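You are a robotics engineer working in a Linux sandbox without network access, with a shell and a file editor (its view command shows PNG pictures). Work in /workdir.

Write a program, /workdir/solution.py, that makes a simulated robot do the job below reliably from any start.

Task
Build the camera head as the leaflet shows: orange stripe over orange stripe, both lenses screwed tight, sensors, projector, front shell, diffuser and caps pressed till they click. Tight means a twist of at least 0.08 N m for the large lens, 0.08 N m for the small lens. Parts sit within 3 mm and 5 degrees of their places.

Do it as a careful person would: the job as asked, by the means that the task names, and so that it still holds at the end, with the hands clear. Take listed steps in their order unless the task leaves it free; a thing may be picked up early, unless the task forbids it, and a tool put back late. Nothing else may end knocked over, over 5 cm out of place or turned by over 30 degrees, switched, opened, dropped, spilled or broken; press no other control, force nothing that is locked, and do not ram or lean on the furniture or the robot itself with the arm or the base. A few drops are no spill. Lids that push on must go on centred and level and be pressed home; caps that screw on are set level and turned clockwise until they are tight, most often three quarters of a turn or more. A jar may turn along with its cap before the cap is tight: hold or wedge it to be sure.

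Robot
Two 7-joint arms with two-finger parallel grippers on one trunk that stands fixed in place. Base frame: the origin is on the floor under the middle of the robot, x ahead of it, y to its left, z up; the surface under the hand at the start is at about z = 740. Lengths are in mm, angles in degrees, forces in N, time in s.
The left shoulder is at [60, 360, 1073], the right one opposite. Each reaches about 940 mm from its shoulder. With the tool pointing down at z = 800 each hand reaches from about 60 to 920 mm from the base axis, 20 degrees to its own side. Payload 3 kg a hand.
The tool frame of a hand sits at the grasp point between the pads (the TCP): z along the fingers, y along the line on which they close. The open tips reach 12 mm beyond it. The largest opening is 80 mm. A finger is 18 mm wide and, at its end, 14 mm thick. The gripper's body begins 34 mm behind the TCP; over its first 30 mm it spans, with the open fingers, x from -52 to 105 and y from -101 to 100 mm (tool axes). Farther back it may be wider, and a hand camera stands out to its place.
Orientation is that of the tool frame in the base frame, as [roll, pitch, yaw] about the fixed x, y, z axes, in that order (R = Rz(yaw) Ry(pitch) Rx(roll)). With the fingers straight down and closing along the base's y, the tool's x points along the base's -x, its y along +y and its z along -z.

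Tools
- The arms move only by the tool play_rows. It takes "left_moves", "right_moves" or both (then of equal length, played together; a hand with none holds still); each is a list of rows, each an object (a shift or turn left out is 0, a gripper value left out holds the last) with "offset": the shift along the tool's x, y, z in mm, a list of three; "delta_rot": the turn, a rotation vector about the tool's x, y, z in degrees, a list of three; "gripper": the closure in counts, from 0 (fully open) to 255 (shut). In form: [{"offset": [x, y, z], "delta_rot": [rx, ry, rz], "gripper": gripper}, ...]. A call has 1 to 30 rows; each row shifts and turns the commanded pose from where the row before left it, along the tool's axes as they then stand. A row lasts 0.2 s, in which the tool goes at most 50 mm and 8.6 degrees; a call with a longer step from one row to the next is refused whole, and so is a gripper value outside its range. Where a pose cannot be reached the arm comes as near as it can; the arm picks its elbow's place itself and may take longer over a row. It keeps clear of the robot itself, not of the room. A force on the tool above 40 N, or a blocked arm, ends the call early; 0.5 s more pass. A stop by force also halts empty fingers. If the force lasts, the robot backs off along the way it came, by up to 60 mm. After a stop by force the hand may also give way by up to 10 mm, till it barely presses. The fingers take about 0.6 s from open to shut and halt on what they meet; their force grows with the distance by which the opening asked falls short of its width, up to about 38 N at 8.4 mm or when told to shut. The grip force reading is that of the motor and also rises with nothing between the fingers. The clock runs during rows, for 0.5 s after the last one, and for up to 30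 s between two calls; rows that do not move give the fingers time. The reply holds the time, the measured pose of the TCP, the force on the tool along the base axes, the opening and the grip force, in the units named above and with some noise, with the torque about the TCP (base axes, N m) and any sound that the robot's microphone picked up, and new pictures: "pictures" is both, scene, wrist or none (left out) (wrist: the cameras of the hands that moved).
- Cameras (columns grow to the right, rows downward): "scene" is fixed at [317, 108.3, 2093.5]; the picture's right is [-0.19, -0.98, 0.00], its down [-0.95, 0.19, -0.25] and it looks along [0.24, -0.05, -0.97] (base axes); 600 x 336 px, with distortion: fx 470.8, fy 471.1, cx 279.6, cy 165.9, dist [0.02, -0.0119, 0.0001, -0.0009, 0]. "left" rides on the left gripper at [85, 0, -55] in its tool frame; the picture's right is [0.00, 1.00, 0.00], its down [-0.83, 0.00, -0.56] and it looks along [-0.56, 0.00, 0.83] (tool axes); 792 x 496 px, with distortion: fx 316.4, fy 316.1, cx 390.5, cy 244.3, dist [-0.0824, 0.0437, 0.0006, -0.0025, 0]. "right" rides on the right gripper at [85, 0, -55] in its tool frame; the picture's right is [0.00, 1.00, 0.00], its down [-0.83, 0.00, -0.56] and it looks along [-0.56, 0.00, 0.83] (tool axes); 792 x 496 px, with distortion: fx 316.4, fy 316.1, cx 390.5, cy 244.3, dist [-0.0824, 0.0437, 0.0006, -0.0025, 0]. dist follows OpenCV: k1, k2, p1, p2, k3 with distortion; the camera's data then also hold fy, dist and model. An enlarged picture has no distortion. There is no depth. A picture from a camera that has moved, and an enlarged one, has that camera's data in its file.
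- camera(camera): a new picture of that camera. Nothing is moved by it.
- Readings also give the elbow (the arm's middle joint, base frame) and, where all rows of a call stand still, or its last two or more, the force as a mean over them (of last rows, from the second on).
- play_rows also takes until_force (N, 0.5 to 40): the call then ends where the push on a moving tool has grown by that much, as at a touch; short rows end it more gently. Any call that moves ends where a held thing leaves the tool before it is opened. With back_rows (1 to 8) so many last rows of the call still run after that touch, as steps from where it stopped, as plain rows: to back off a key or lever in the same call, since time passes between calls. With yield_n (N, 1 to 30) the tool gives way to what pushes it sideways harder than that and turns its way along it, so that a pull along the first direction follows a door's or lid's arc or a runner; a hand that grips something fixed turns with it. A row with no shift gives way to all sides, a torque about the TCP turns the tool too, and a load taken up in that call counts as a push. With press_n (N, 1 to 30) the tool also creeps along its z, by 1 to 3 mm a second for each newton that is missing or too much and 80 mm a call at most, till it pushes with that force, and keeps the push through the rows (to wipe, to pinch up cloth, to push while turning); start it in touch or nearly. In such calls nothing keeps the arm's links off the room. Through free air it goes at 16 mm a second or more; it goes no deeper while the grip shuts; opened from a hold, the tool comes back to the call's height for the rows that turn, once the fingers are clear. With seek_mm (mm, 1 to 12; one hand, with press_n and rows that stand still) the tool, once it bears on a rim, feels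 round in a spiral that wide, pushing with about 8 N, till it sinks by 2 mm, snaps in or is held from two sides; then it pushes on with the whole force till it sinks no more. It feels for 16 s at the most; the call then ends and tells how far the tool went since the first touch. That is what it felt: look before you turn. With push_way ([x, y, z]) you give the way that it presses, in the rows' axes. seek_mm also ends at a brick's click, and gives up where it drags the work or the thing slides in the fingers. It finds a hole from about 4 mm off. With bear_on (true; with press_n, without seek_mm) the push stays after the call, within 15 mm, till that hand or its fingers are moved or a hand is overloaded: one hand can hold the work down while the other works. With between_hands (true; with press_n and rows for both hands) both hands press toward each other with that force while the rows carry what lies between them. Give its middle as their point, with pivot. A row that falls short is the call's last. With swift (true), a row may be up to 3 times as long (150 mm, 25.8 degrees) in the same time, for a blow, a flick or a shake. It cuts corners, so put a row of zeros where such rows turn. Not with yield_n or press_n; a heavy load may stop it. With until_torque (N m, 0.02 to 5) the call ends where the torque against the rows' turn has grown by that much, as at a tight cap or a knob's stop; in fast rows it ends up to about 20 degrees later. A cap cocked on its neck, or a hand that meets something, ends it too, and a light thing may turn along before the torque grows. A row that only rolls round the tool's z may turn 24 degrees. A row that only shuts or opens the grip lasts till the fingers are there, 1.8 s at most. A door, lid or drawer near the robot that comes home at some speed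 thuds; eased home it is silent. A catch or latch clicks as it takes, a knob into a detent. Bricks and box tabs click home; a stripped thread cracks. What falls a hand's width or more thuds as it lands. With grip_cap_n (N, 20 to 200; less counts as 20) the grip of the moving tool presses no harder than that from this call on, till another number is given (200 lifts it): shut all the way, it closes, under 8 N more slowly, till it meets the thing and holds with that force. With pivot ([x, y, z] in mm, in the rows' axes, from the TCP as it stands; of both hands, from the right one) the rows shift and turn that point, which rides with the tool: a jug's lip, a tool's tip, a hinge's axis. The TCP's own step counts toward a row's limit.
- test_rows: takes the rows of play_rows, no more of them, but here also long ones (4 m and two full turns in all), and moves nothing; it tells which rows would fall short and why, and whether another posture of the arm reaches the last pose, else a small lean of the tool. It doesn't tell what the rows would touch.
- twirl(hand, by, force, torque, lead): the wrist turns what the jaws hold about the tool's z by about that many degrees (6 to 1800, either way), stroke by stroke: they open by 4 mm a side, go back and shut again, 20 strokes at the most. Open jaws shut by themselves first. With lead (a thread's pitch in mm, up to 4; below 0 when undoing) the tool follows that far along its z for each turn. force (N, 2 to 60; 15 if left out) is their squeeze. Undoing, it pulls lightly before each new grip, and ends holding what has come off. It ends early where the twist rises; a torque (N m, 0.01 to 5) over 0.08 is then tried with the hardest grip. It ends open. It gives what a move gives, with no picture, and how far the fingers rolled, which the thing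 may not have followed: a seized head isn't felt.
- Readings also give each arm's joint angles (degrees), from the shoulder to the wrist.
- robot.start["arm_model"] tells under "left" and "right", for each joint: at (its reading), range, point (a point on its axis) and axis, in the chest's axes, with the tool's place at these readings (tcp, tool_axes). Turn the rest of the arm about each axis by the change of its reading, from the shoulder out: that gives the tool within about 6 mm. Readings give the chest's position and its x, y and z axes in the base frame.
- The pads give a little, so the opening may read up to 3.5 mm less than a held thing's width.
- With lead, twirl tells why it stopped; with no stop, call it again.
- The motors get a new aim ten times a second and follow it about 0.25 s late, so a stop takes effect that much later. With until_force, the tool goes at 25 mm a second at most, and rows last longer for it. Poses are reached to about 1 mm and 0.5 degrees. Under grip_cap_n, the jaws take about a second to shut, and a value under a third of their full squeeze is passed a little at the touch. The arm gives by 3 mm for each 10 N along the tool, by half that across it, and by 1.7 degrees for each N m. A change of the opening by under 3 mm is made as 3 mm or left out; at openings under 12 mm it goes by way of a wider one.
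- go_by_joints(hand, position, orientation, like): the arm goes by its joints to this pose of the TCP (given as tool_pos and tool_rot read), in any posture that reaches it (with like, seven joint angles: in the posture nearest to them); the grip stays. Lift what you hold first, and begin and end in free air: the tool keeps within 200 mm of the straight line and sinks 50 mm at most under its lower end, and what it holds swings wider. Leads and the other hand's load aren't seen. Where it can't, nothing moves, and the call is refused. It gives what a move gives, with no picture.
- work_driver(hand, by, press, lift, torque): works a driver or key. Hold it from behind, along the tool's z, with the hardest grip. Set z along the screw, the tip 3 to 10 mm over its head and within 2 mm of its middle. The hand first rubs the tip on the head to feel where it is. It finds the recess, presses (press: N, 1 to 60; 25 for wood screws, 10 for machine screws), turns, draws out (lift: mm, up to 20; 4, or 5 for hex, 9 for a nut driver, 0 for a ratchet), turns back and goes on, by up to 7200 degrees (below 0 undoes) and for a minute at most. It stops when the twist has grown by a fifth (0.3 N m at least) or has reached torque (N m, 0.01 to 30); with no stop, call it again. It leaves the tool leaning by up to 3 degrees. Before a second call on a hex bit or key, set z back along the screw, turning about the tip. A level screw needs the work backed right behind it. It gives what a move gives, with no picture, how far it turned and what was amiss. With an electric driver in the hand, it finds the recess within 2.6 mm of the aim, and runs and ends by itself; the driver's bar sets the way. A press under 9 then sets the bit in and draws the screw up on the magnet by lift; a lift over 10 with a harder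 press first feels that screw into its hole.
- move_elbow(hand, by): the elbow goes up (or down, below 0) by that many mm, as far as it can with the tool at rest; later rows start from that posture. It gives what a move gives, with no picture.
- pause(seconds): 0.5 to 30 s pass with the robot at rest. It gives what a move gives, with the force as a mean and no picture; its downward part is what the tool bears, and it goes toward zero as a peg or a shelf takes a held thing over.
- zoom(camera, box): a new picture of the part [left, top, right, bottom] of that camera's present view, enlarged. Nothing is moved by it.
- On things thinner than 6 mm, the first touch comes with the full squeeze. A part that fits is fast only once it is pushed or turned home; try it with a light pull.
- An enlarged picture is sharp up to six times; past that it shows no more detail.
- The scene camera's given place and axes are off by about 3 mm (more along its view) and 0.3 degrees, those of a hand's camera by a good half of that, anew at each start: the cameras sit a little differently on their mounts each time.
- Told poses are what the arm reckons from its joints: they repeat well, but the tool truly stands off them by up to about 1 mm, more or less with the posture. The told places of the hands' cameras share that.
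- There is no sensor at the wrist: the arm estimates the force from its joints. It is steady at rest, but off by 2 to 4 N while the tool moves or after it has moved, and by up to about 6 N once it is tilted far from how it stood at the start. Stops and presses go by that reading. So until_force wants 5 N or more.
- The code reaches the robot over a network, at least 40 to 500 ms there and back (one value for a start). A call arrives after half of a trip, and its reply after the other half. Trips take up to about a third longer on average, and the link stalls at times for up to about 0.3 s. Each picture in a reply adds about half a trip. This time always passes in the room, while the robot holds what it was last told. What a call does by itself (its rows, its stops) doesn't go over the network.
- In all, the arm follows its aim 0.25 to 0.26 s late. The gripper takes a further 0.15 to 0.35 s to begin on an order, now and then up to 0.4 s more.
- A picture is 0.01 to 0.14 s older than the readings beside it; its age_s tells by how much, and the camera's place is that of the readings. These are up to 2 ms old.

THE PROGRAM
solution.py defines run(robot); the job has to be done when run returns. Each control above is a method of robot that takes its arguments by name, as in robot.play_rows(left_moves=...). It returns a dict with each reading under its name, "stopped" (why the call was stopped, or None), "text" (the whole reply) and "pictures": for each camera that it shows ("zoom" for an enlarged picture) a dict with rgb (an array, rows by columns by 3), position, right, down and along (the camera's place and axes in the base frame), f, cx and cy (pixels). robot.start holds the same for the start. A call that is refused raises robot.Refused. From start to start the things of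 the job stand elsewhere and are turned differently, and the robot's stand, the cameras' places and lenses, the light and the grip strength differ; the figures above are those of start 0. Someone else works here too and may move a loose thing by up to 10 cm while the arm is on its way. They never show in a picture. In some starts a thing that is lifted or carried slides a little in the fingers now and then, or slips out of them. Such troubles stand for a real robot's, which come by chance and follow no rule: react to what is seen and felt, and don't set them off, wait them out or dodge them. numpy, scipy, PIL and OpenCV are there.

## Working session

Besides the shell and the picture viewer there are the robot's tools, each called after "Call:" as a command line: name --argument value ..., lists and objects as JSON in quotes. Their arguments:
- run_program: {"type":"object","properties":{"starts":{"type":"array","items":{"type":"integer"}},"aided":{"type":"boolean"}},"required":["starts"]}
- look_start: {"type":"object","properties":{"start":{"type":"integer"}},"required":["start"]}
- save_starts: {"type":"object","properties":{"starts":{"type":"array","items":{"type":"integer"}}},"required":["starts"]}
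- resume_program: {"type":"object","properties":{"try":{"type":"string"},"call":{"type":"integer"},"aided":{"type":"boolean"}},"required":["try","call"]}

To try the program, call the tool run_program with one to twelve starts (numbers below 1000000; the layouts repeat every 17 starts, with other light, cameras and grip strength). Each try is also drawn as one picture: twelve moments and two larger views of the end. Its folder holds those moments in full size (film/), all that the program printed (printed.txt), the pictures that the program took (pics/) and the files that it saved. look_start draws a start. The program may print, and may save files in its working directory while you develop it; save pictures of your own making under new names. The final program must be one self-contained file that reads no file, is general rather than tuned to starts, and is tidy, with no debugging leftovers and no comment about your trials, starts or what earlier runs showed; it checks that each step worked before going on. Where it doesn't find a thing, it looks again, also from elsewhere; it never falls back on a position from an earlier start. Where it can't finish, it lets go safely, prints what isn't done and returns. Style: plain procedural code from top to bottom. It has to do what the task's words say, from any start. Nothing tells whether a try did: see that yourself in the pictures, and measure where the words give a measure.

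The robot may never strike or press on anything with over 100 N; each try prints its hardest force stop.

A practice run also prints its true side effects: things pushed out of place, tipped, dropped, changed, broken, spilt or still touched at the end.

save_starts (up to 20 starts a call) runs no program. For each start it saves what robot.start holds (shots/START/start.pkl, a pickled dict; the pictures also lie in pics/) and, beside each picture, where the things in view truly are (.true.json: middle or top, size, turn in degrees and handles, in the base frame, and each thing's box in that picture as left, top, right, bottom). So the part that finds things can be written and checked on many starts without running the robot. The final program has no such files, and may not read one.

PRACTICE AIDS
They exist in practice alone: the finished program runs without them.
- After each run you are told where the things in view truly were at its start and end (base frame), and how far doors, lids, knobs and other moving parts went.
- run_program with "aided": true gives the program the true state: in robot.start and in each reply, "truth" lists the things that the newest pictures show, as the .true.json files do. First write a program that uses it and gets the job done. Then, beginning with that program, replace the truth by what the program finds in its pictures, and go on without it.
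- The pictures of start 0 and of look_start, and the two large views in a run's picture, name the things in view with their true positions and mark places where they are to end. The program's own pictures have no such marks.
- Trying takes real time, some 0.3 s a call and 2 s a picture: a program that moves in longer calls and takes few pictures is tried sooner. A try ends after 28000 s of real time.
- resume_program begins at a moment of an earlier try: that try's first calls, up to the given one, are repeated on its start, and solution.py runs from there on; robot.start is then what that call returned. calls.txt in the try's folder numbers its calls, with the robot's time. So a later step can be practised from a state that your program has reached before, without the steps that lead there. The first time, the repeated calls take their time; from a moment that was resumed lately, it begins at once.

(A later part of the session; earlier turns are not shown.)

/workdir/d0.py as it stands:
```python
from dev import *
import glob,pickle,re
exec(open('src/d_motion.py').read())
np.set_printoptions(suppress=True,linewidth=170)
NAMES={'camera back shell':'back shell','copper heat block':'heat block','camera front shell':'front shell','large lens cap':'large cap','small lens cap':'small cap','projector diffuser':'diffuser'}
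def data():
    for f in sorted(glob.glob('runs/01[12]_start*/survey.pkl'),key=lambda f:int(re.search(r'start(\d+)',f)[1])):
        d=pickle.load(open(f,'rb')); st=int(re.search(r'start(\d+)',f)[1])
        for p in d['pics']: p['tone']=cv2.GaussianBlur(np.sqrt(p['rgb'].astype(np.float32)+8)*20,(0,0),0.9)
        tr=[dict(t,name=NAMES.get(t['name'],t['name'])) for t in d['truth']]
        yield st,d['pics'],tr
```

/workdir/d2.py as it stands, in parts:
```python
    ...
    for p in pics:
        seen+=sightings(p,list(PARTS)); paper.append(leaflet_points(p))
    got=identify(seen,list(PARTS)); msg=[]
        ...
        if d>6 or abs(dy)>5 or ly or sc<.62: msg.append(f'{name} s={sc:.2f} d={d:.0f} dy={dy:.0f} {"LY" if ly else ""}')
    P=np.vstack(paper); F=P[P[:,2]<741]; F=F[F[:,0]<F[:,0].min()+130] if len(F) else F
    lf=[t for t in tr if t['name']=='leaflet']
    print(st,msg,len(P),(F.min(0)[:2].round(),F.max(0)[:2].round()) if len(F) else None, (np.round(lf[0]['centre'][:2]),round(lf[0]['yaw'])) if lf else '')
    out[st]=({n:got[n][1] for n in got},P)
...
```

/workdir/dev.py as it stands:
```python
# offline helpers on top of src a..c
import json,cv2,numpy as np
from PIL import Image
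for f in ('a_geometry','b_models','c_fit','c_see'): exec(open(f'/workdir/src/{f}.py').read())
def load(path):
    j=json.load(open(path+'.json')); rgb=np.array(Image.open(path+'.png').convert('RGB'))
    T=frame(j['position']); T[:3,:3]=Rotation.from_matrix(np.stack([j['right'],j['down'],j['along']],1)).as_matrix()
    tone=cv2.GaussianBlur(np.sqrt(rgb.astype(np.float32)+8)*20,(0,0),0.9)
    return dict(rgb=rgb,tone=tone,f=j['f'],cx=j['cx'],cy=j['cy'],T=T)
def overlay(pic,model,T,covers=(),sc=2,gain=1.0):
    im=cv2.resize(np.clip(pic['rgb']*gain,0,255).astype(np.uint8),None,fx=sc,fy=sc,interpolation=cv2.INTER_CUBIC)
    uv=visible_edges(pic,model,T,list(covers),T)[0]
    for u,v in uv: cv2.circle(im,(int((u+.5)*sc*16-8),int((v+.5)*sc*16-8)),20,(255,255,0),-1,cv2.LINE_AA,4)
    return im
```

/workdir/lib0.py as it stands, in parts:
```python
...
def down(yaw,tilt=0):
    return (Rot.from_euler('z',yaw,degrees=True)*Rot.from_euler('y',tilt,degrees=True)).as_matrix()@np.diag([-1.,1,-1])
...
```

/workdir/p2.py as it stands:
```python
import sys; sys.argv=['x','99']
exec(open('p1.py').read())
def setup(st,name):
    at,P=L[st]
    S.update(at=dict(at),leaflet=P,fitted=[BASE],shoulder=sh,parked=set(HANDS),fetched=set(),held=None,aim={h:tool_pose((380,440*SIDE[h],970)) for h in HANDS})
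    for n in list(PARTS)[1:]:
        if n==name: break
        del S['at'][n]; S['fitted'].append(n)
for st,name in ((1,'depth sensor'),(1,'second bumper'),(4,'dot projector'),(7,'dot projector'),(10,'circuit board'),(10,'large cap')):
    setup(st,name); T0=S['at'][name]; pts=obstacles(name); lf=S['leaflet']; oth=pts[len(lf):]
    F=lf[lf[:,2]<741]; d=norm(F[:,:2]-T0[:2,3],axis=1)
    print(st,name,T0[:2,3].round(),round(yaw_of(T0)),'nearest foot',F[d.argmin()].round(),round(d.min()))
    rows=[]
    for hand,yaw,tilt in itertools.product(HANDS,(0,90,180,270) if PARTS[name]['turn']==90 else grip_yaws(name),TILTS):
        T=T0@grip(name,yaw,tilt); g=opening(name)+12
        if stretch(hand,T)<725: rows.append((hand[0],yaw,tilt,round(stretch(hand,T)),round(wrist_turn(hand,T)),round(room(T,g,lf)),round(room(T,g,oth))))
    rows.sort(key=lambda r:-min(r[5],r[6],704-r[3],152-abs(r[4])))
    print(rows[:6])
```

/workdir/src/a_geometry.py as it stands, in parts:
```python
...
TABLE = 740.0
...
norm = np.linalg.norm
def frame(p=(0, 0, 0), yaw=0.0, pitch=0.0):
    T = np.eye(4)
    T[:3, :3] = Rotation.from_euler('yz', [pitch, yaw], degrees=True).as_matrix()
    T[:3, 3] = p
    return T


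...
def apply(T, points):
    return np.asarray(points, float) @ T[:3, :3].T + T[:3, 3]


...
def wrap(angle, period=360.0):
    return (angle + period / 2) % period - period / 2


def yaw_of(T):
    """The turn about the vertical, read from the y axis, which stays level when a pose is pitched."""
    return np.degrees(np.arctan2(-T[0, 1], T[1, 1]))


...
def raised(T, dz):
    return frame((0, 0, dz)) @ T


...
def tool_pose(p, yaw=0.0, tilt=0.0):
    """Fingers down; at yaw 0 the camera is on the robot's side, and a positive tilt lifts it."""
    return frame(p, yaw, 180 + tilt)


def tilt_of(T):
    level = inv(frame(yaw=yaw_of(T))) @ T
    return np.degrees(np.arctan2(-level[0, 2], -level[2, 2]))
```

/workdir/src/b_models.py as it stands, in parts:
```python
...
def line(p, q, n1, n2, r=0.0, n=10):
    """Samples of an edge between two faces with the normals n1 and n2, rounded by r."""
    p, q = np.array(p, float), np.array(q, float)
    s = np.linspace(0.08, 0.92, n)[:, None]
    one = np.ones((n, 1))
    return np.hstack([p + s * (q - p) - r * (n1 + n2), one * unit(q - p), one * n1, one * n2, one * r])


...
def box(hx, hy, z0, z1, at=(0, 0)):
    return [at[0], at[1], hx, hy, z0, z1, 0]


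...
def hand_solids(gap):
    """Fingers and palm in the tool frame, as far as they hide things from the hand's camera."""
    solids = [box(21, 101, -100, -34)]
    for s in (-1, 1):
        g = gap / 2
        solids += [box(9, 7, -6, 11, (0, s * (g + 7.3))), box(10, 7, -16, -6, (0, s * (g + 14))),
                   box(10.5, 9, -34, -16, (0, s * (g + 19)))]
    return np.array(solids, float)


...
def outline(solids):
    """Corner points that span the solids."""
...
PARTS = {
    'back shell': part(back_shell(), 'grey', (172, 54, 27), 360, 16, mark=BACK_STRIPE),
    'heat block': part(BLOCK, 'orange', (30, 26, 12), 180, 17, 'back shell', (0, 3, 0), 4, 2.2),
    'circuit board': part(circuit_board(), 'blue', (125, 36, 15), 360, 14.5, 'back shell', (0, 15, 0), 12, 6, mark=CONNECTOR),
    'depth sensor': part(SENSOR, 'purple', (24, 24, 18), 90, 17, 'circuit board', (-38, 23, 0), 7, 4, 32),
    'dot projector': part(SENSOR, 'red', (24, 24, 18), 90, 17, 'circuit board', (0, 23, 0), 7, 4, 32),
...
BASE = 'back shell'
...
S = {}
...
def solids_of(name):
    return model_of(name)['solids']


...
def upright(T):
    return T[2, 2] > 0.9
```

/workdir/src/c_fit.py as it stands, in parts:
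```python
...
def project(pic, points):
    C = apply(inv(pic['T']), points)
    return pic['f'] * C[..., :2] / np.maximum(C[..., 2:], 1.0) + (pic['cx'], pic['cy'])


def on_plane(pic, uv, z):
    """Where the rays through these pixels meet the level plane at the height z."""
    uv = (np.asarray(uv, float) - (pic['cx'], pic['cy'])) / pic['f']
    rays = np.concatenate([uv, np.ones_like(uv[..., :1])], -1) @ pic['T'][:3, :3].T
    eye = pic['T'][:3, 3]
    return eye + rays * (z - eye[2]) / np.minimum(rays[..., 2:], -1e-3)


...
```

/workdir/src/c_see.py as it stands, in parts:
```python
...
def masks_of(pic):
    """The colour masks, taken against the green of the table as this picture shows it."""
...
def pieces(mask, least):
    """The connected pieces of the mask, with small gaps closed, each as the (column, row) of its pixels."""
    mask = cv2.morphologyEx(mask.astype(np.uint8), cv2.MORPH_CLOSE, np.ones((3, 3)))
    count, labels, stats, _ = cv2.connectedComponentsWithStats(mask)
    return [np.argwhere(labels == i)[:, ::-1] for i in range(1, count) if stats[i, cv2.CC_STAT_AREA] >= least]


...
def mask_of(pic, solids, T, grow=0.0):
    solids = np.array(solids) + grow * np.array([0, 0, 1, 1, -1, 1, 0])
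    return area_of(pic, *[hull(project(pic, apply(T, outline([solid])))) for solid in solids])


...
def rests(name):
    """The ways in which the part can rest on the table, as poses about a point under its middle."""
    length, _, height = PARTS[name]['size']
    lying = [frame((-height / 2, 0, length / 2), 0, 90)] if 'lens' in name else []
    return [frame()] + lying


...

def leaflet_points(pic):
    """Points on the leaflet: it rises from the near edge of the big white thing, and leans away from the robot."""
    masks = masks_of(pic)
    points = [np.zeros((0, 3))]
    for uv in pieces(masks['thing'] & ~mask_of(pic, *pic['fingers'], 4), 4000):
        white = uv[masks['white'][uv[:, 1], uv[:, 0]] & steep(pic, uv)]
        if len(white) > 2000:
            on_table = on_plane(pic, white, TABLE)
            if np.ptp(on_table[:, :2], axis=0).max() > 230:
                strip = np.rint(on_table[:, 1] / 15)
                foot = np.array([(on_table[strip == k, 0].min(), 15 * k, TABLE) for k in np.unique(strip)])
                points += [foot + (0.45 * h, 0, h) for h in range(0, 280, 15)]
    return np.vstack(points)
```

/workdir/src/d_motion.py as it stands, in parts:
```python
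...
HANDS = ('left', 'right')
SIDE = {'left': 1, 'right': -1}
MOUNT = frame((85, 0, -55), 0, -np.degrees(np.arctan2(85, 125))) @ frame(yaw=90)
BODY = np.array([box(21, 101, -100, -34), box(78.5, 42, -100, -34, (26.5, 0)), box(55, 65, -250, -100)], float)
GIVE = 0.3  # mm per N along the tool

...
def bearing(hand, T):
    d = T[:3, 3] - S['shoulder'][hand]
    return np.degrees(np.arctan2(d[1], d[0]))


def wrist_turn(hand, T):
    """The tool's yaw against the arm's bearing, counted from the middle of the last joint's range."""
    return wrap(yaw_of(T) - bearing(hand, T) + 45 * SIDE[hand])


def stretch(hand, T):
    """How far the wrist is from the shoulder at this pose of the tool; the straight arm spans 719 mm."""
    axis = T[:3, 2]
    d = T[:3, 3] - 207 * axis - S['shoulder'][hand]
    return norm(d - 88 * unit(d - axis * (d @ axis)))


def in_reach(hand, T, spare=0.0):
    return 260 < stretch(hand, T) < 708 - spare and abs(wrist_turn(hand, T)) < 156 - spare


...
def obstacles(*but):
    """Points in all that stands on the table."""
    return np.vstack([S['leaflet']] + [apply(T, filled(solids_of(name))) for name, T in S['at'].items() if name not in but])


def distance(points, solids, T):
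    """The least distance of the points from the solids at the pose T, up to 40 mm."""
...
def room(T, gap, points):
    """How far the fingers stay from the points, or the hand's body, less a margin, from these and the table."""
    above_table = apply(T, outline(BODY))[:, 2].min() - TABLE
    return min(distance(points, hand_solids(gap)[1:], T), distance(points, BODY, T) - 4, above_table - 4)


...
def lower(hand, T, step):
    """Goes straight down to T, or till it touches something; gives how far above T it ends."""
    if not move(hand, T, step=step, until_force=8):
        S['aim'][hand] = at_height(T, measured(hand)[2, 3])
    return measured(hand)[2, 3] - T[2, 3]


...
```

```bash
cd /workdir && cut -c1-420 runs/015_start8/printed.txt; cat runs/015_start8/log.txt; cat > d5.py <<'E'
from d0 import *
P=pickle.load(open('runs/015_start8/hand.pkl','rb')); ims=[]
for k,p in enumerate(P):
    im=np.clip(p['rgb']*1.4,0,255).astype(np.uint8).copy(); im=cv2.resize(im,None,fx=1.5,fy=1.5,interpolation=cv2.INTER_CUBIC)
    T=p['other']
    def seg(a,b,c):
        uv=project(p,apply(T,[a,b]))*1.5; cv2.line(im,tuple(uv[0].round().astype(int)),tuple(uv[1].round().astype(int)),c,1,cv2.LINE_AA)
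    if k in (0,3):
        for y in range(-120,121,20): seg((0,y,-200),(0,y,20),(255,255,0) if y%100==0 else (0,160,255))
        for z in range(-200,21,20): seg((0,-120,z),(0,120,z),(255,255,0) if z%100==0 else (0,160,255))
    elif k in (1,2):
        for x in range(-80,121,20): seg((x,0,-200),(x,0,20),(255,255,0) if x%100==0 else (0,160,255))
        for z in range(-200,21,20): seg((-80,0,z),(120,0,z),(255,255,0) if z%100==0 else (0,160,255))
    else:
        for x in range(-80,121,20): seg((x,-120,-34),(x,120,-34),(255,255,0) if x%100==0 else (0,160,255))
        for y in range(-120,121,20): seg((-80,y,-34),(120,y,-34),(255,255,0) if y%100==0 else (0,160,255))
    c=(project(p,apply(T,(10,0,-80)))*1.5).astype(int); 
    im=np.pad(im,((400,400),(400,400),(0,0)))[c[1]+400-240:c[1]+400+240,c[0]+400-260:c[0]+400+260][::-1,::-1]
    ims.append(im); print(p['ok'],p['T'][:3,3].round())
Image.fromarray(np.vstack([np.hstack(ims[:3]),np.hstack(ims[3:])])).save('pics/a.png')
E
python3 d5.py
```

```text
{'stopped': None, 'text': 'left hand would fall short: row 2 (row 2: the arm would meet the other arm; short by 644.0 mm and 0.0 degrees; no clear posture reaches the last pose from here)', 'left hand would fall short': 'row 2 (row 2: the arm would meet the other arm; short by 644.0 mm and 0.0 degrees; no clear posture reaches the last pose from here)', 'truth': [{'name': 'camera back shell', 'centre': [596.0, 39.0, 
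{'stopped': None, 'text': 'every row is in reach', 'every row is in reach': '', 'truth': [{'name': 'camera back shell', 'centre': [596.0, 39.0, 753.0], 'size': [172.0, 54.0, 27.0], 'yaw': 40.0, 'tilt': 0, 'foot_top_z': [740.0, 767.0]}, {'name': 'copper heat block', 'centre': [382.0, 126.0, 746.0], 'size': [30.0, 26.0, 12.0], 'yaw': -35.0, 'tilt': 0, 'foot_top_z': [740.0, 752.0]}, {'name': 'circuit board', 'centre': [
True [ 520. -134. 1020.]
True [ 521. -134. 1020.]
True [ 520. -134. 1020.]
True [ 521. -134. 1020.]
True [ 521. -134. 1020.]
True [ 520. -134. 1020.]cat: runs/015_start8/log.txt: No such file or directory
```

View /workdir/pics/a.png

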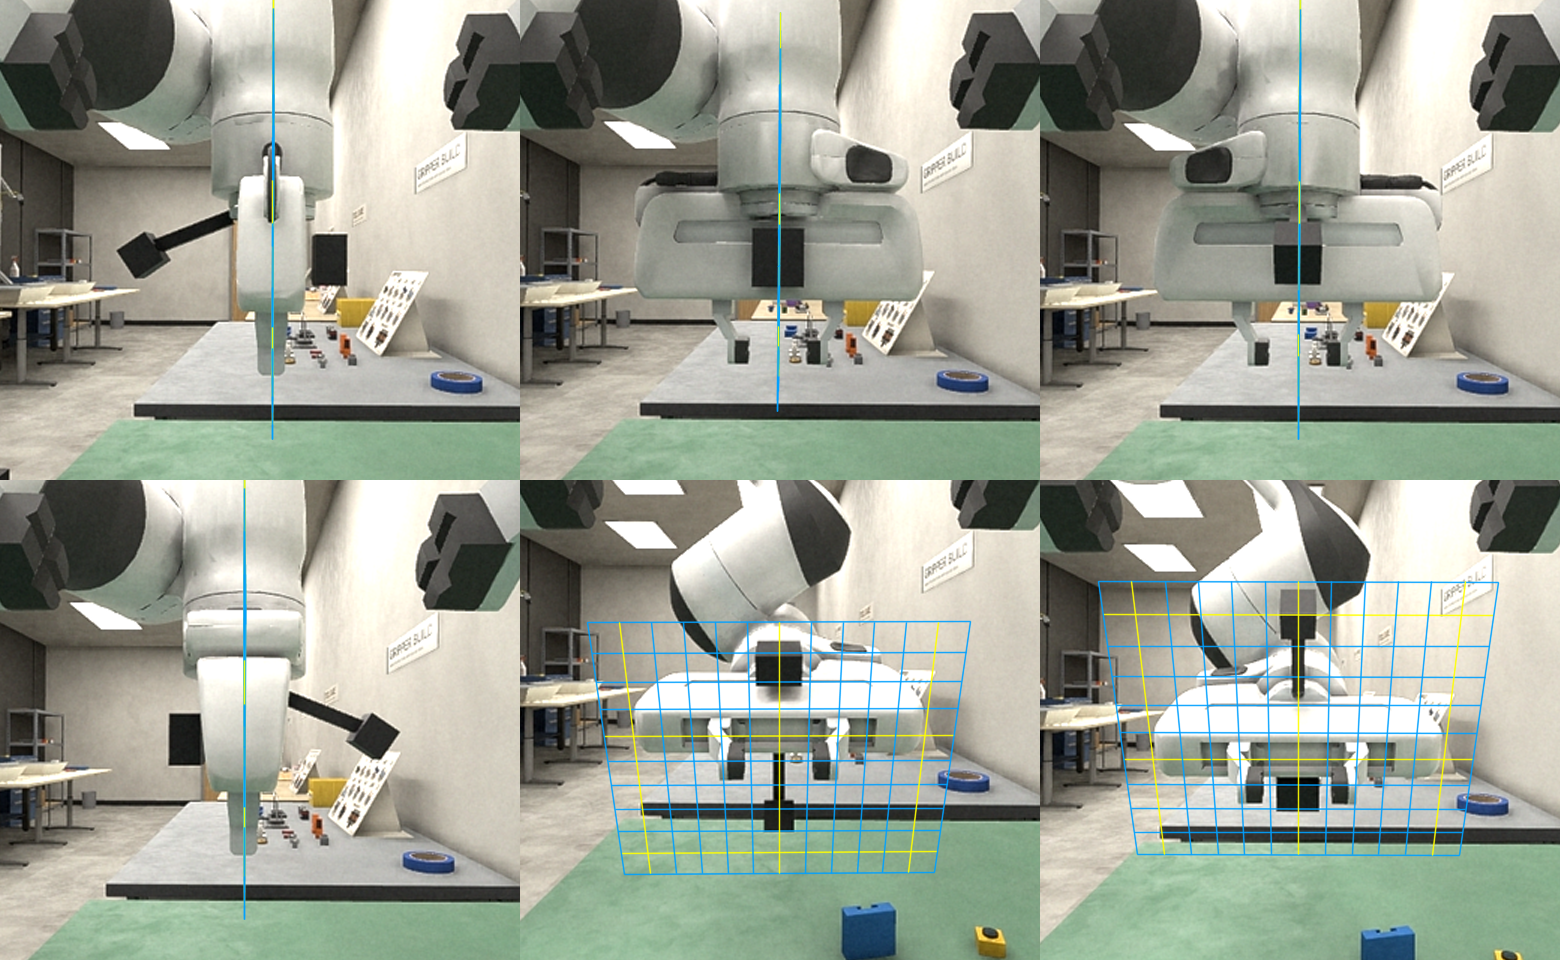

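```bash
cd /workdir && python3 - <<'E'
s=open('src/c_see.py').read()
i=s.index('def leaflet_points')
s=s[:i]+'''def white_edge(pic):
    """The edge nearest to the robot of anything big and white in the picture, as points on the table."""
    masks = masks_of(pic)
    edge = []
    for uv in pieces(masks['thing'] & ~mask_of(pic, *pic['fingers'], 4), 3000):
        white = on_plane(pic, uv[masks['white'][uv[:, 1], uv[:, 0]]], TABLE)[:, :2]
        white = white[(white[:, 0] > 650) & (norm(white - pic['T'][:2, 3], axis=1) < 480)]
        if len(white) > 1500:
            strip = np.rint(white[:, 1] / 6)
            edge += [white[strip == k][white[strip == k, 0].argmin()] for k in np.unique(strip)]
    return edge


def leaflet_points(edge):
    """Points on the leaflet, whose foot is the longest straight part of the white edge; it leans away from the robot."""
    if len(edge) < 20:
        return np.zeros((0, 3))
    edge = np.array(edge)
    best = np.zeros(len(edge), bool)
    for yaw in np.arange(-35, 35.1, 0.5):
        depth = edge @ frame(yaw=yaw)[:2, 0]
        near = np.abs(depth[:, None] - depth) < 4
        if near.sum(1).max() > best.sum():
            best, T = near[near.sum(1).argmax()], frame(yaw=yaw)
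    depth, along = (edge[best] @ T[:2, :2]).T
    along = along[np.abs(along - np.median(along)) < 420]
    unseen = max(420 - np.ptp(along), 0) + 3
    return apply(T, [(depth.mean() - 4 + 0.48 * h, y, TABLE + h) for h in range(0, 275, 10)
                     for y in np.linspace(along.min() - unseen, along.max() + unseen, 45)])
'''
open('src/c_see.py','w').write(s)
s=open('d2.py').read()
s=s.replace("paper.append(leaflet_points(p))","paper+=white_edge(p)").replace("P=np.vstack(paper); F=P[P[:,2]<741]; F=F[F[:,0]<F[:,0].min()+130] if len(F) else F","P=leaflet_points(paper); F=P[P[:,2]<741]")
s=s.replace("(F.min(0)[:2].round(),F.max(0)[:2].round()) if len(F) else None","F[0,:2].round(),F[-1,:2].round(),round(norm(F[0]-F[-1])),F.mean(0)[:2].round(),round(np.degrees(np.arctan2(*(F[0]-F[-1])[1::-1])))")
open('d2.py','w').write(s)
s=open('src/d_motion.py').read()
s=s.replace("""BODY = np.array([box(21, 101, -100, -34), box(78.5, 42, -100, -34, (26.5, 0)), box(55, 65, -250, -100)], float)
""","""# Palm, camera with its stalk, the box opposite, and the wrist, in the tool frame.
BODY = np.array([box(22, 101, -70, -34), box(30, 104, -110, -70), box(13, 14, -88, -51, (87, 0)), box(6, 14, -80, -57, (105, 0)),
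                 box(25, 5, -104, -72, (52, 0)), box(14, 17, -86, -47, (-39, 0)), box(40, 42, -148, -105, (-32, 48)),
                 box(48, 48, -260, -105)], float)
""")
s=s.replace('''    """How far the fingers stay from the points, or the hand's body, less a margin, from these and the table."""
    above_table = apply(T, outline(BODY))[:, 2].min() - TABLE
    return min(distance(points, hand_solids(gap)[1:], T), distance(points, BODY, T) - 4, above_table - 4)
''','''    """How far the hand stays from the points, and its body from the table."""
    above_table = apply(T, BODY_CORNERS)[:, 2].min() - TABLE
    return min(distance(points, hand_solids(gap)[1:], T), distance(points, BODY, T), above_table)
''').replace("GIVE =","BODY_CORNERS = outline(BODY)\nGIVE =")
open('src/d_motion.py','w').write(s)
E
python3 d2.py; python3 p2.py
```

```text
0 ['small lens s=0.62 d=2 dy=0 '] 1260 [ 896. -151.] [900. 286.] 437 [898.  67.] -90 
1 [] 1260 [ 805. -151.] [813. 282.] 433 [809.  66.] -91 
2 [] 1260 [ 854. -312.] [862. 121.] 433 [858. -96.] -91 
3 [] 1260 [ 839. -302.] [801. 126.] 429 [820. -88.] -85 
4 [] 1260 [ 820. -380.] [824.  54.] 434 [ 822. -163.] -90 
5 [] 1260 [ 836. -301.] [832. 133.] 434 [834. -84.] -89 
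6 [] 1260 [ 851. -187.] [900. 241.] 431 [875.  27.] -96 (array([974.,  20.]), -96)
7 [] 1260 [ 859. -457.] [825. -23.] 435 [ 842. -240.] -86 
9 [] 1260 [ 873. -267.] [896. 163.] 431 [885. -52.] -93 
10 ['small lens s=0.59 d=2 dy=0 '] 1260 [ 840. -257.] [817. 181.] 439 [829. -38.] -87 (array([927., -35.]), -87)
11 [] 1260 [ 905. -331.] [856.  96.] 430 [ 881. -117.] -84 
12 [] 1260 [ 770. -437.] [858.  -4.] 441 [ 814. -220.] -102 (array([ 911., -239.]), -101)
13 [] 1260 [ 787. -350.] [880.  70.] 431 [ 834. -140.] -102 
14 [] 1260 [ 809. -247.] [854. 187.] 436 [831. -30.] -96 (array([926., -44.]), -96)
15 ['back shell s=0.89 d=6 dy=-0 '] 1260 [ 868. -245.] [853. 186.] 432 [861. -30.] -88 
16 ['dot projector s=0.89 d=7 dy=-4 '] 1260 [ 866. -108.] [878. 318.] 427 [872. 105.] -92 
21.166182041168213
1 depth sensor [757.  55.] 59 nearest foot [809.  56. 740.] 52
[('l', 90, 22, 621, -142, 22, 2), ('l', 90, 30, 608, -142, 27, 2), ('l', 90, 38, 600, -142, 24, 2), ('r', 90, 30, 696, 73, 27, 2), ('r', 90, 38, 692, 73, 24, 2), ('l', 90, 15, 637, -142, 14, 1)]
1 second bumper [833. 353.] 54 nearest foot [813. 282. 740.] 73
[('l', 0, 0, 691, 100, 0, 40), ('l', 0, -8, 676, 100, 0, 40), ('l', 0, -15, 665, 100, 0, 40), ('l', 0, -20, 657, 100, 0, 40), ('l', 180, 0, 691, -80, 0, 40), ('l', 180, 8, 676, -80, 0, 40)]
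4 dot projector [847.  95.] 51 nearest foot [824.  54. 740.] 47
[('l', 270, -20, 697, 25, 7, 33), ('l', 90, 22, 692, -155, 0, 35), ('l', 90, 30, 678, -155, 0, 30), ('l', 90, 38, 669, -155, 5, 24), ('l', 90, 15, 708, -155, 0, 40), ('l', 270, -15, 708, 25, 6, 40)]
7 dot projector [859.  83.] 48 nearest foot [825. -23. 740.] 112
[('l', 90, 22, 708, -158, 40, 40), ('l', 90, 30, 694, -158, 34, 34), ('l', 90, 38, 684, -158, 24, 24), ('l', 270, -20, 712, 22, 33, 33), ('l', 90, 15, 723, -158, 40, 40), ('l', 270, -15, 723, 22, 40, 40)]
10 circuit board [476. 217.] -29 nearest foot [817. 181. 740.] 343
[('l', 0, 0, 369, 35, 40, 5), ('l', 180, 0, 369, -145, 40, 5), ('r', 0, 0, 633, -128, 40, 5), ('r', 180, 0, 633, 52, 40, 5), ('l', 0, 8, 394, 35, 40, 4), ('l', 0, 15, 418, 35, 40, 4)]
10 large cap [751.  14.] 0 nearest foot [826.  22. 740.] 75
[('l', 150, 0, 694, -138, 9, 16), ('l', 150, 8, 669, -138, 22, 8), ('l', 165, 8, 669, -123, 14, 8), ('l', 180, 8, 671, -108, 13, 8), ('r', 150, 8, 693, 77, 22, 8), ('r', 165, 8, 688, 92, 14, 8)]
```

```bash
cd /workdir && python3 - <<'E'
s=open('src/c_see.py').read()
i=s.index('    unseen = max(')
s=s[:i]+'''    unseen = max(420 - np.ptp(along), 0)
    across = np.linspace(along.min() - unseen, along.max() + unseen, 45)
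    front = [(0.48 * h, y, h) for h in range(0, 275, 10) for y in across]
    sides = [(x, y, h) for x in range(0, 200, 10) for h in range(0, min(2 * x, 275), 12) for y in across[[0, -1]]]
    return apply(T, np.array(front + sides) + (depth.mean() - 4, 0, TABLE))
'''
open('src/c_see.py','w').write(s)
s=open('src/b_models.py').read()
s=s.replace('''        solids += [box(9, 7, -6, 11, (0, s * (g + 7.3))), box(10, 7, -16, -6, (0, s * (g + 14))),
                   box(10.5, 9, -34, -16, (0, s * (g + 19)))]''','''        solids += [box(9, 7, -6, 12, (0, s * (g + 7.3))), box(10, 6, -16, -6, (0, s * (g + 13.5))),
                   box(10.5, 7, -25, -16, (0, s * (g + 17))), box(10.5, 6, -34, -25, (0, s * (g + 21)))]''')
open('src/b_models.py','w').write(s)
E
cat > src/e_plan.py <<'E'


# ---------------------------------------------------------------- choosing grips and places

TILTS = (0, 8, -8, 15, -15, 22, -22, 30, -28, 38)
RIGHTING_TILT = 58


def width(name, G):
    """The part's width between the pads with the grip G, which is the tool's pose in the part's frame."""
    return PARTS[name]['size'][0 if abs(G[0, 1]) > 0.7 else 1]


def tip_depth(tilt):
    return 12 * np.cos(np.radians(tilt)) + 9 * abs(np.sin(np.radians(tilt)))


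def grip(name, yaw, tilt):
    """A grip from above; a tilted tool stands higher, so that its tips reach no lower."""
    return tool_pose((0, 0, PARTS[name]['grip_z'] + max(tip_depth(tilt) - 12, 0)), yaw, tilt)


def side_grip(name, z, tilt):
    """A grip on a lens that lies on its side, z along it from its thread, with the camera toward its glass."""
    return tool_pose((min(PARTS[name]['size'][0] / 2 - tip_depth(90 - tilt) - 2, 0), 0, z), 180, tilt)


def seat_of(name, turn=0):
    return S['at'][BASE] @ PARTS[name]['seat'] @ frame(yaw=turn)


def let_go_height(name):
    """The circuit board is let go on its pins just above its seat, where the fingers still clear the walls."""
    return 3.3 if name == 'circuit board' else 0.0


def strain(hand, T, gap, points, least):
    """How awkward the pose is; infinite if it is out of reach or leaves the hand less than the least room."""
    if not in_reach(hand, T, 4) or not in_reach(hand, raised(T, 50), 4):
        return np.inf
    clear = room(T, gap, points)
    if clear < least:
        return np.inf
    turn = abs(wrist_turn(hand, T))
    return (max(stretch(hand, T) - 675, 0) / 2 + max(turn - 120, 0) / 2 + turn / 30 + abs(tilt_of(T))
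            + 3 * max(least + 7 - clear, 0))


def pick_strain(hand, name, T, G, points):
    """The strain of a grip on the part at T, with a small price on a change of hand or yaw, so that plans last."""
    change = 6 if hand in S['parked'] else min(abs(wrap(yaw_of(T @ G) - yaw_of(S['aim'][hand]))) / 10, 5)
    return strain(hand, T @ G, width(name, G) + 9, points, 3) + change


def best_seat(hand, name, G, points):
    """The least strain with which the hand brings the part to its seat with this grip, and the part's turn there."""
    is_round = PARTS[name]['turn'] == 0
    options = [(np.inf, 0)]
    for turn in range(0, 360, 15 if is_round else max(PARTS[name]['turn'], 180)):
        T = raised(seat_of(name, turn), let_go_height(name)) @ G
        askew = abs(wrap(yaw_of(T) - yaw_of(S['at'][BASE]), 180)) if is_round else 0
        if askew < 38:
            options.append((strain(hand, T, width(name, G) + 7, points, 2 if is_round else 0.1) + askew / 6, turn))
    return min(options)


def fitting_plan(name, T, points):
    """The best (cost, hand, grip) that takes the part from the pose T to its seat."""
    yaws = (90, -90) if name == 'heat block' else (0, 180) if PARTS[name]['turn'] else range(0, 360, 15)
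    tilts = TILTS[:1 if 'lens' in name else 3 if PARTS[name]['push'] else 7]
    best = np.inf, None, None
    for tilt, hand, yaw in itertools.product(tilts, HANDS, yaws):
        G = grip(name, yaw, tilt)
        cost = pick_strain(hand, name, T, G, points) + (3 * abs(tilt) if PARTS[name]['push'] else 0)
        if cost < best[0]:
            best = min(best, (cost + best_seat(hand, name, G, points)[0], hand, G), key=cost_of)
    return best


def lifting_plan(name, T, grips, points):
    """The best (cost, hand, grip) out of these grips that lifts the part from the pose T."""
    return min(((pick_strain(hand, name, T, G, points), hand, G) for hand in HANDS for G in grips), key=cost_of)


def next_plan(name, T, points):
    """The plan that fits the part, or stands it up if it lies on its side."""
    if upright(T):
        return fitting_plan(name, T, points)
    return lifting_plan(name, T, [side_grip(name, 26, RIGHTING_TILT)], points)


def fetching_plan(name, T, points):
    """The plan that just lifts the part, to set it down in a better place."""
    if not upright(T):
        return lifting_plan(name, T, [side_grip(name, 18, tilt) for tilt in (90, 80, 100, 70, 110, 120)], points)
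    yaws = range(0, 360, 15 if PARTS[name]['turn'] == 0 else 90 if PARTS[name]['size'][0] < 60 else 180)
    return lifting_plan(name, T, [grip(name, yaw, tilt) for yaw in yaws for tilt in TILTS], points)


def cost_of(plan):
    return plan[0]


def choose(name):
    """What to do next with the part: (whether it goes straight to its seat, hand, grip), or None."""
    points, T = obstacles(name), S['at'][name]
    plan = next_plan(name, T, points) if name != BASE else (np.inf, None, None)
    direct = upright(T)
    if plan[0] > 80:
        cost, hand, G = fetching_plan(name, T, points)
        if cost + (1000 if name in S['set down'] else 60) < plan[0]:
            plan, direct = (cost, hand, G), False
    log('plan', name, direct, round(plan[0], 1), plan[1], None if plan[2] is None else (round(yaw_of(plan[2])), round(tilt_of(plan[2]))))
    return (direct, *plan[1:]) if plan[0] < np.inf else None


def seats_in_reach(T, spare):
    """Whether both ends of the back shell at the pose T are within reach of a hand that points down."""
    return all(any(in_reach(hand, T @ tool_pose((x, 0, 40), yaw), spare) for hand in HANDS for yaw in (0, 180))
               for x in (-78, 78))


def free_place(hand, name, G):
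    """A pose on the table where the hand can set the part down with this grip, and go on from there; or None."""
    points = obstacles(name)
    rest = rests(name)[0 if tilt_of(G) < RIGHTING_TILT + 8 else 1]
    radius = norm(apply(rest, outline(solids_of(name)))[:, :2], axis=1).max()
    grid = np.array([(x, y, TABLE) for x in range(380, 740, 20) for y in range(-320, 321, 20)], float)
    clear = KDTree(points[:, :2]).query(grid[:, :2])[0] - radius
    near = S['aim'][hand][:2, 3] if name == BASE else (S['at'][BASE][:2, 3] + (520, 0)) / 2
    order = np.argsort(norm(grid[:, :2] - near, axis=1) + 6 * np.maximum(55 - clear, 0))
    best = np.inf, None
    for k, i in enumerate(order[clear[order] > (-25 if radius > 60 else 15)][::3]):
        for turn in (0, 25, -25, 50, -50, 75, -75, 100, -100, 125, -125, 150, -150, 180):
            T = frame(grid[i], yaw_of(S['aim'][hand]) - yaw_of(rest @ G) + turn) @ rest
            cost = strain(hand, T @ G, width(name, G) + 12, points, 4) - abs(tilt_of(T @ G)) + k + abs(turn) / 20
            if abs(tilt_of(T @ G)) > 40:  # a hand that leans this far must point away from its shoulder
                cost += max(abs(wrap(yaw_of(T @ G) - bearing(hand, T) - 180)) - 20, 0) * 2
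            if cost < best[0] and distance(points, solids_of(name), T) > 15:
                if name == BASE:
                    cost += abs(turn) if seats_in_reach(T, 25) else np.inf
                else:
                    cost += next_plan(name, T, points)[0]
                best = min(best, (cost, T), key=cost_of)
        if best[0] < k + 45:
            break
    return best[1]
E
cat > p1.py <<'E'
from dev import *
import pickle,time,sys
for f in ('d_motion','e_find','e_plan'): exec(open(f'src/{f}.py').read())
def log(*a,**k): pass
L=pickle.load(open('layouts.pkl','rb'))
st0=pickle.load(open('shots/0/start.pkl','rb'))
sh={h:np.array(st0['chest position'])+st0['arm_model'][h]['point'][0] for h in HANDS}
for (st,(at,P)),flip in itertools.product(L.items(),(0,90)):
    if len(sys.argv)>1 and str(st) not in sys.argv[1:]: continue
    S.update({'set down':set()},at=dict(at),leaflet=P,fitted=[BASE],shoulder=sh,parked=set(HANDS),held=None,aim={h:tool_pose((380,440*SIDE[h],970)) for h in HANDS})
    out=[]; t0=time.time()
    for name in list(PARTS)[1:]:
        if PARTS[name]['turn']==90: S['at'][name]=S['at'][name]@frame(yaw=flip)
        for k in range(4):
            if flip and PARTS[name]['turn']!=90: break
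            p=choose(name)
            if p is None: out.append(f'{name}:NONE'); break
            direct,hand,G=p; pts=obstacles(name); T=S['at'][name]@G; S['aim'][hand]=T; r=room(T,width(name,G)+9,pts)
            if direct:
                c,turn=best_seat(hand,name,G,pts)
                if abs(tilt_of(G))>1 or r<6 or c>40: out.append(f'{name}:{hand[0]} t{tilt_of(G):.0f} r{r:.0f} s{stretch(hand,seat_of(name,turn)@G):.0f}')
                break
            N=free_place(hand,name,G); S['set down'].add(name)
            out.append(f'{name}:fetch {hand[0]} t{tilt_of(T):.0f} r{r:.0f}'+(' NOPLACE' if N is None else f'>{N[0,3]:.0f},{N[1,3]:.0f}'+(f' w{wrist_turn(hand,N@G):.0f}' if tilt_of(G)>50 else '')))
            if N is None: break
            S['at'][name]=N
        del S['at'][name]; S['fitted'].append(name)
    if out: print(st,flip,f'{time.time()-t0:.0f}s',' | '.join(out))
E
sed -i 's/F=P\[P\[:,2\]<741\]/F=P[:45]/' d2.py; python3 d2.py >/dev/null; python3 p1.py
```

```text
0 0 6s second bumper:l t8 r30 s703 | small lens:fetch r t-32 r6>560,20 w116 | small cap:r t-8 r40 s685
1 0 2s depth sensor:fetch l t0 r4>460,0 | second bumper:fetch l t-0 r29>560,-80
1 90 0s depth sensor:l t-0 r4 s522
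2 0 1s heat block:l t15 r20 s632 | first bumper:r t-0 r4 s594
4 0 1s depth sensor:l t-8 r18 s648 | dot projector:fetch l t-22 r11>520,-80 | colour sensor:fetch l t-15 r40>520,-80 | second bumper:fetch r t-0 r16>520,-60
4 90 0s depth sensor:fetch l t-15 r19>520,-80 | dot projector:fetch l t-22 r11>520,-80 | colour sensor:l t-8 r40 s690
5 0 5s small lens:fetch r t-32 r4>540,-20 w130
7 0 1s depth sensor:fetch r t-0 r9>480,-60 | dot projector:fetch l t-28 r18>480,-60 | second bumper:l t-8 r40 s701 | diffuser:r t-0 r40 s512
7 90 0s dot projector:fetch l t-28 r18>480,-60
9 0 4s dot projector:l t8 r9 s633 | colour sensor:fetch l t-22 r17>520,-20 | front shell:fetch r t0 r40>460,-40 | second bumper:fetch l t0 r34>520,0 | small lens:fetch r t-32 r6>520,-20 w128 | small cap:r t-8 r15 s556
9 90 0s dot projector:l t-8 r17 s605 | colour sensor:fetch l t-22 r17>520,-20
10 0 1s circuit board:r t-0 r5 s652 | dot projector:fetch l t-0 r36>560,40 | small lens:NONE | large cap:l t-0 r5 s574
10 90 0s depth sensor:l t-0 r5 s579
11 0 1s colour sensor:l t-8 r40 s694
11 90 0s dot projector:l t-0 r3 s688 | colour sensor:l t-8 r40 s694
12 0 1s circuit board:fetch l t0 r40>460,80 | colour sensor:fetch l t-0 r40>600,-20
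12 90 0s colour sensor:fetch l t-0 r40>600,-20
13 0 1s colour sensor:fetch l t-22 r29>520,-60
13 90 0s colour sensor:fetch l t-22 r29>520,-60
14 0 1s front shell:fetch r t-0 r40>460,-140
16 0 1s dot projector:fetch l t-15 r25>600,60 | first bumper:l t-8 r27 s702
16 90 0s dot projector:l t-8 r20 s637
```

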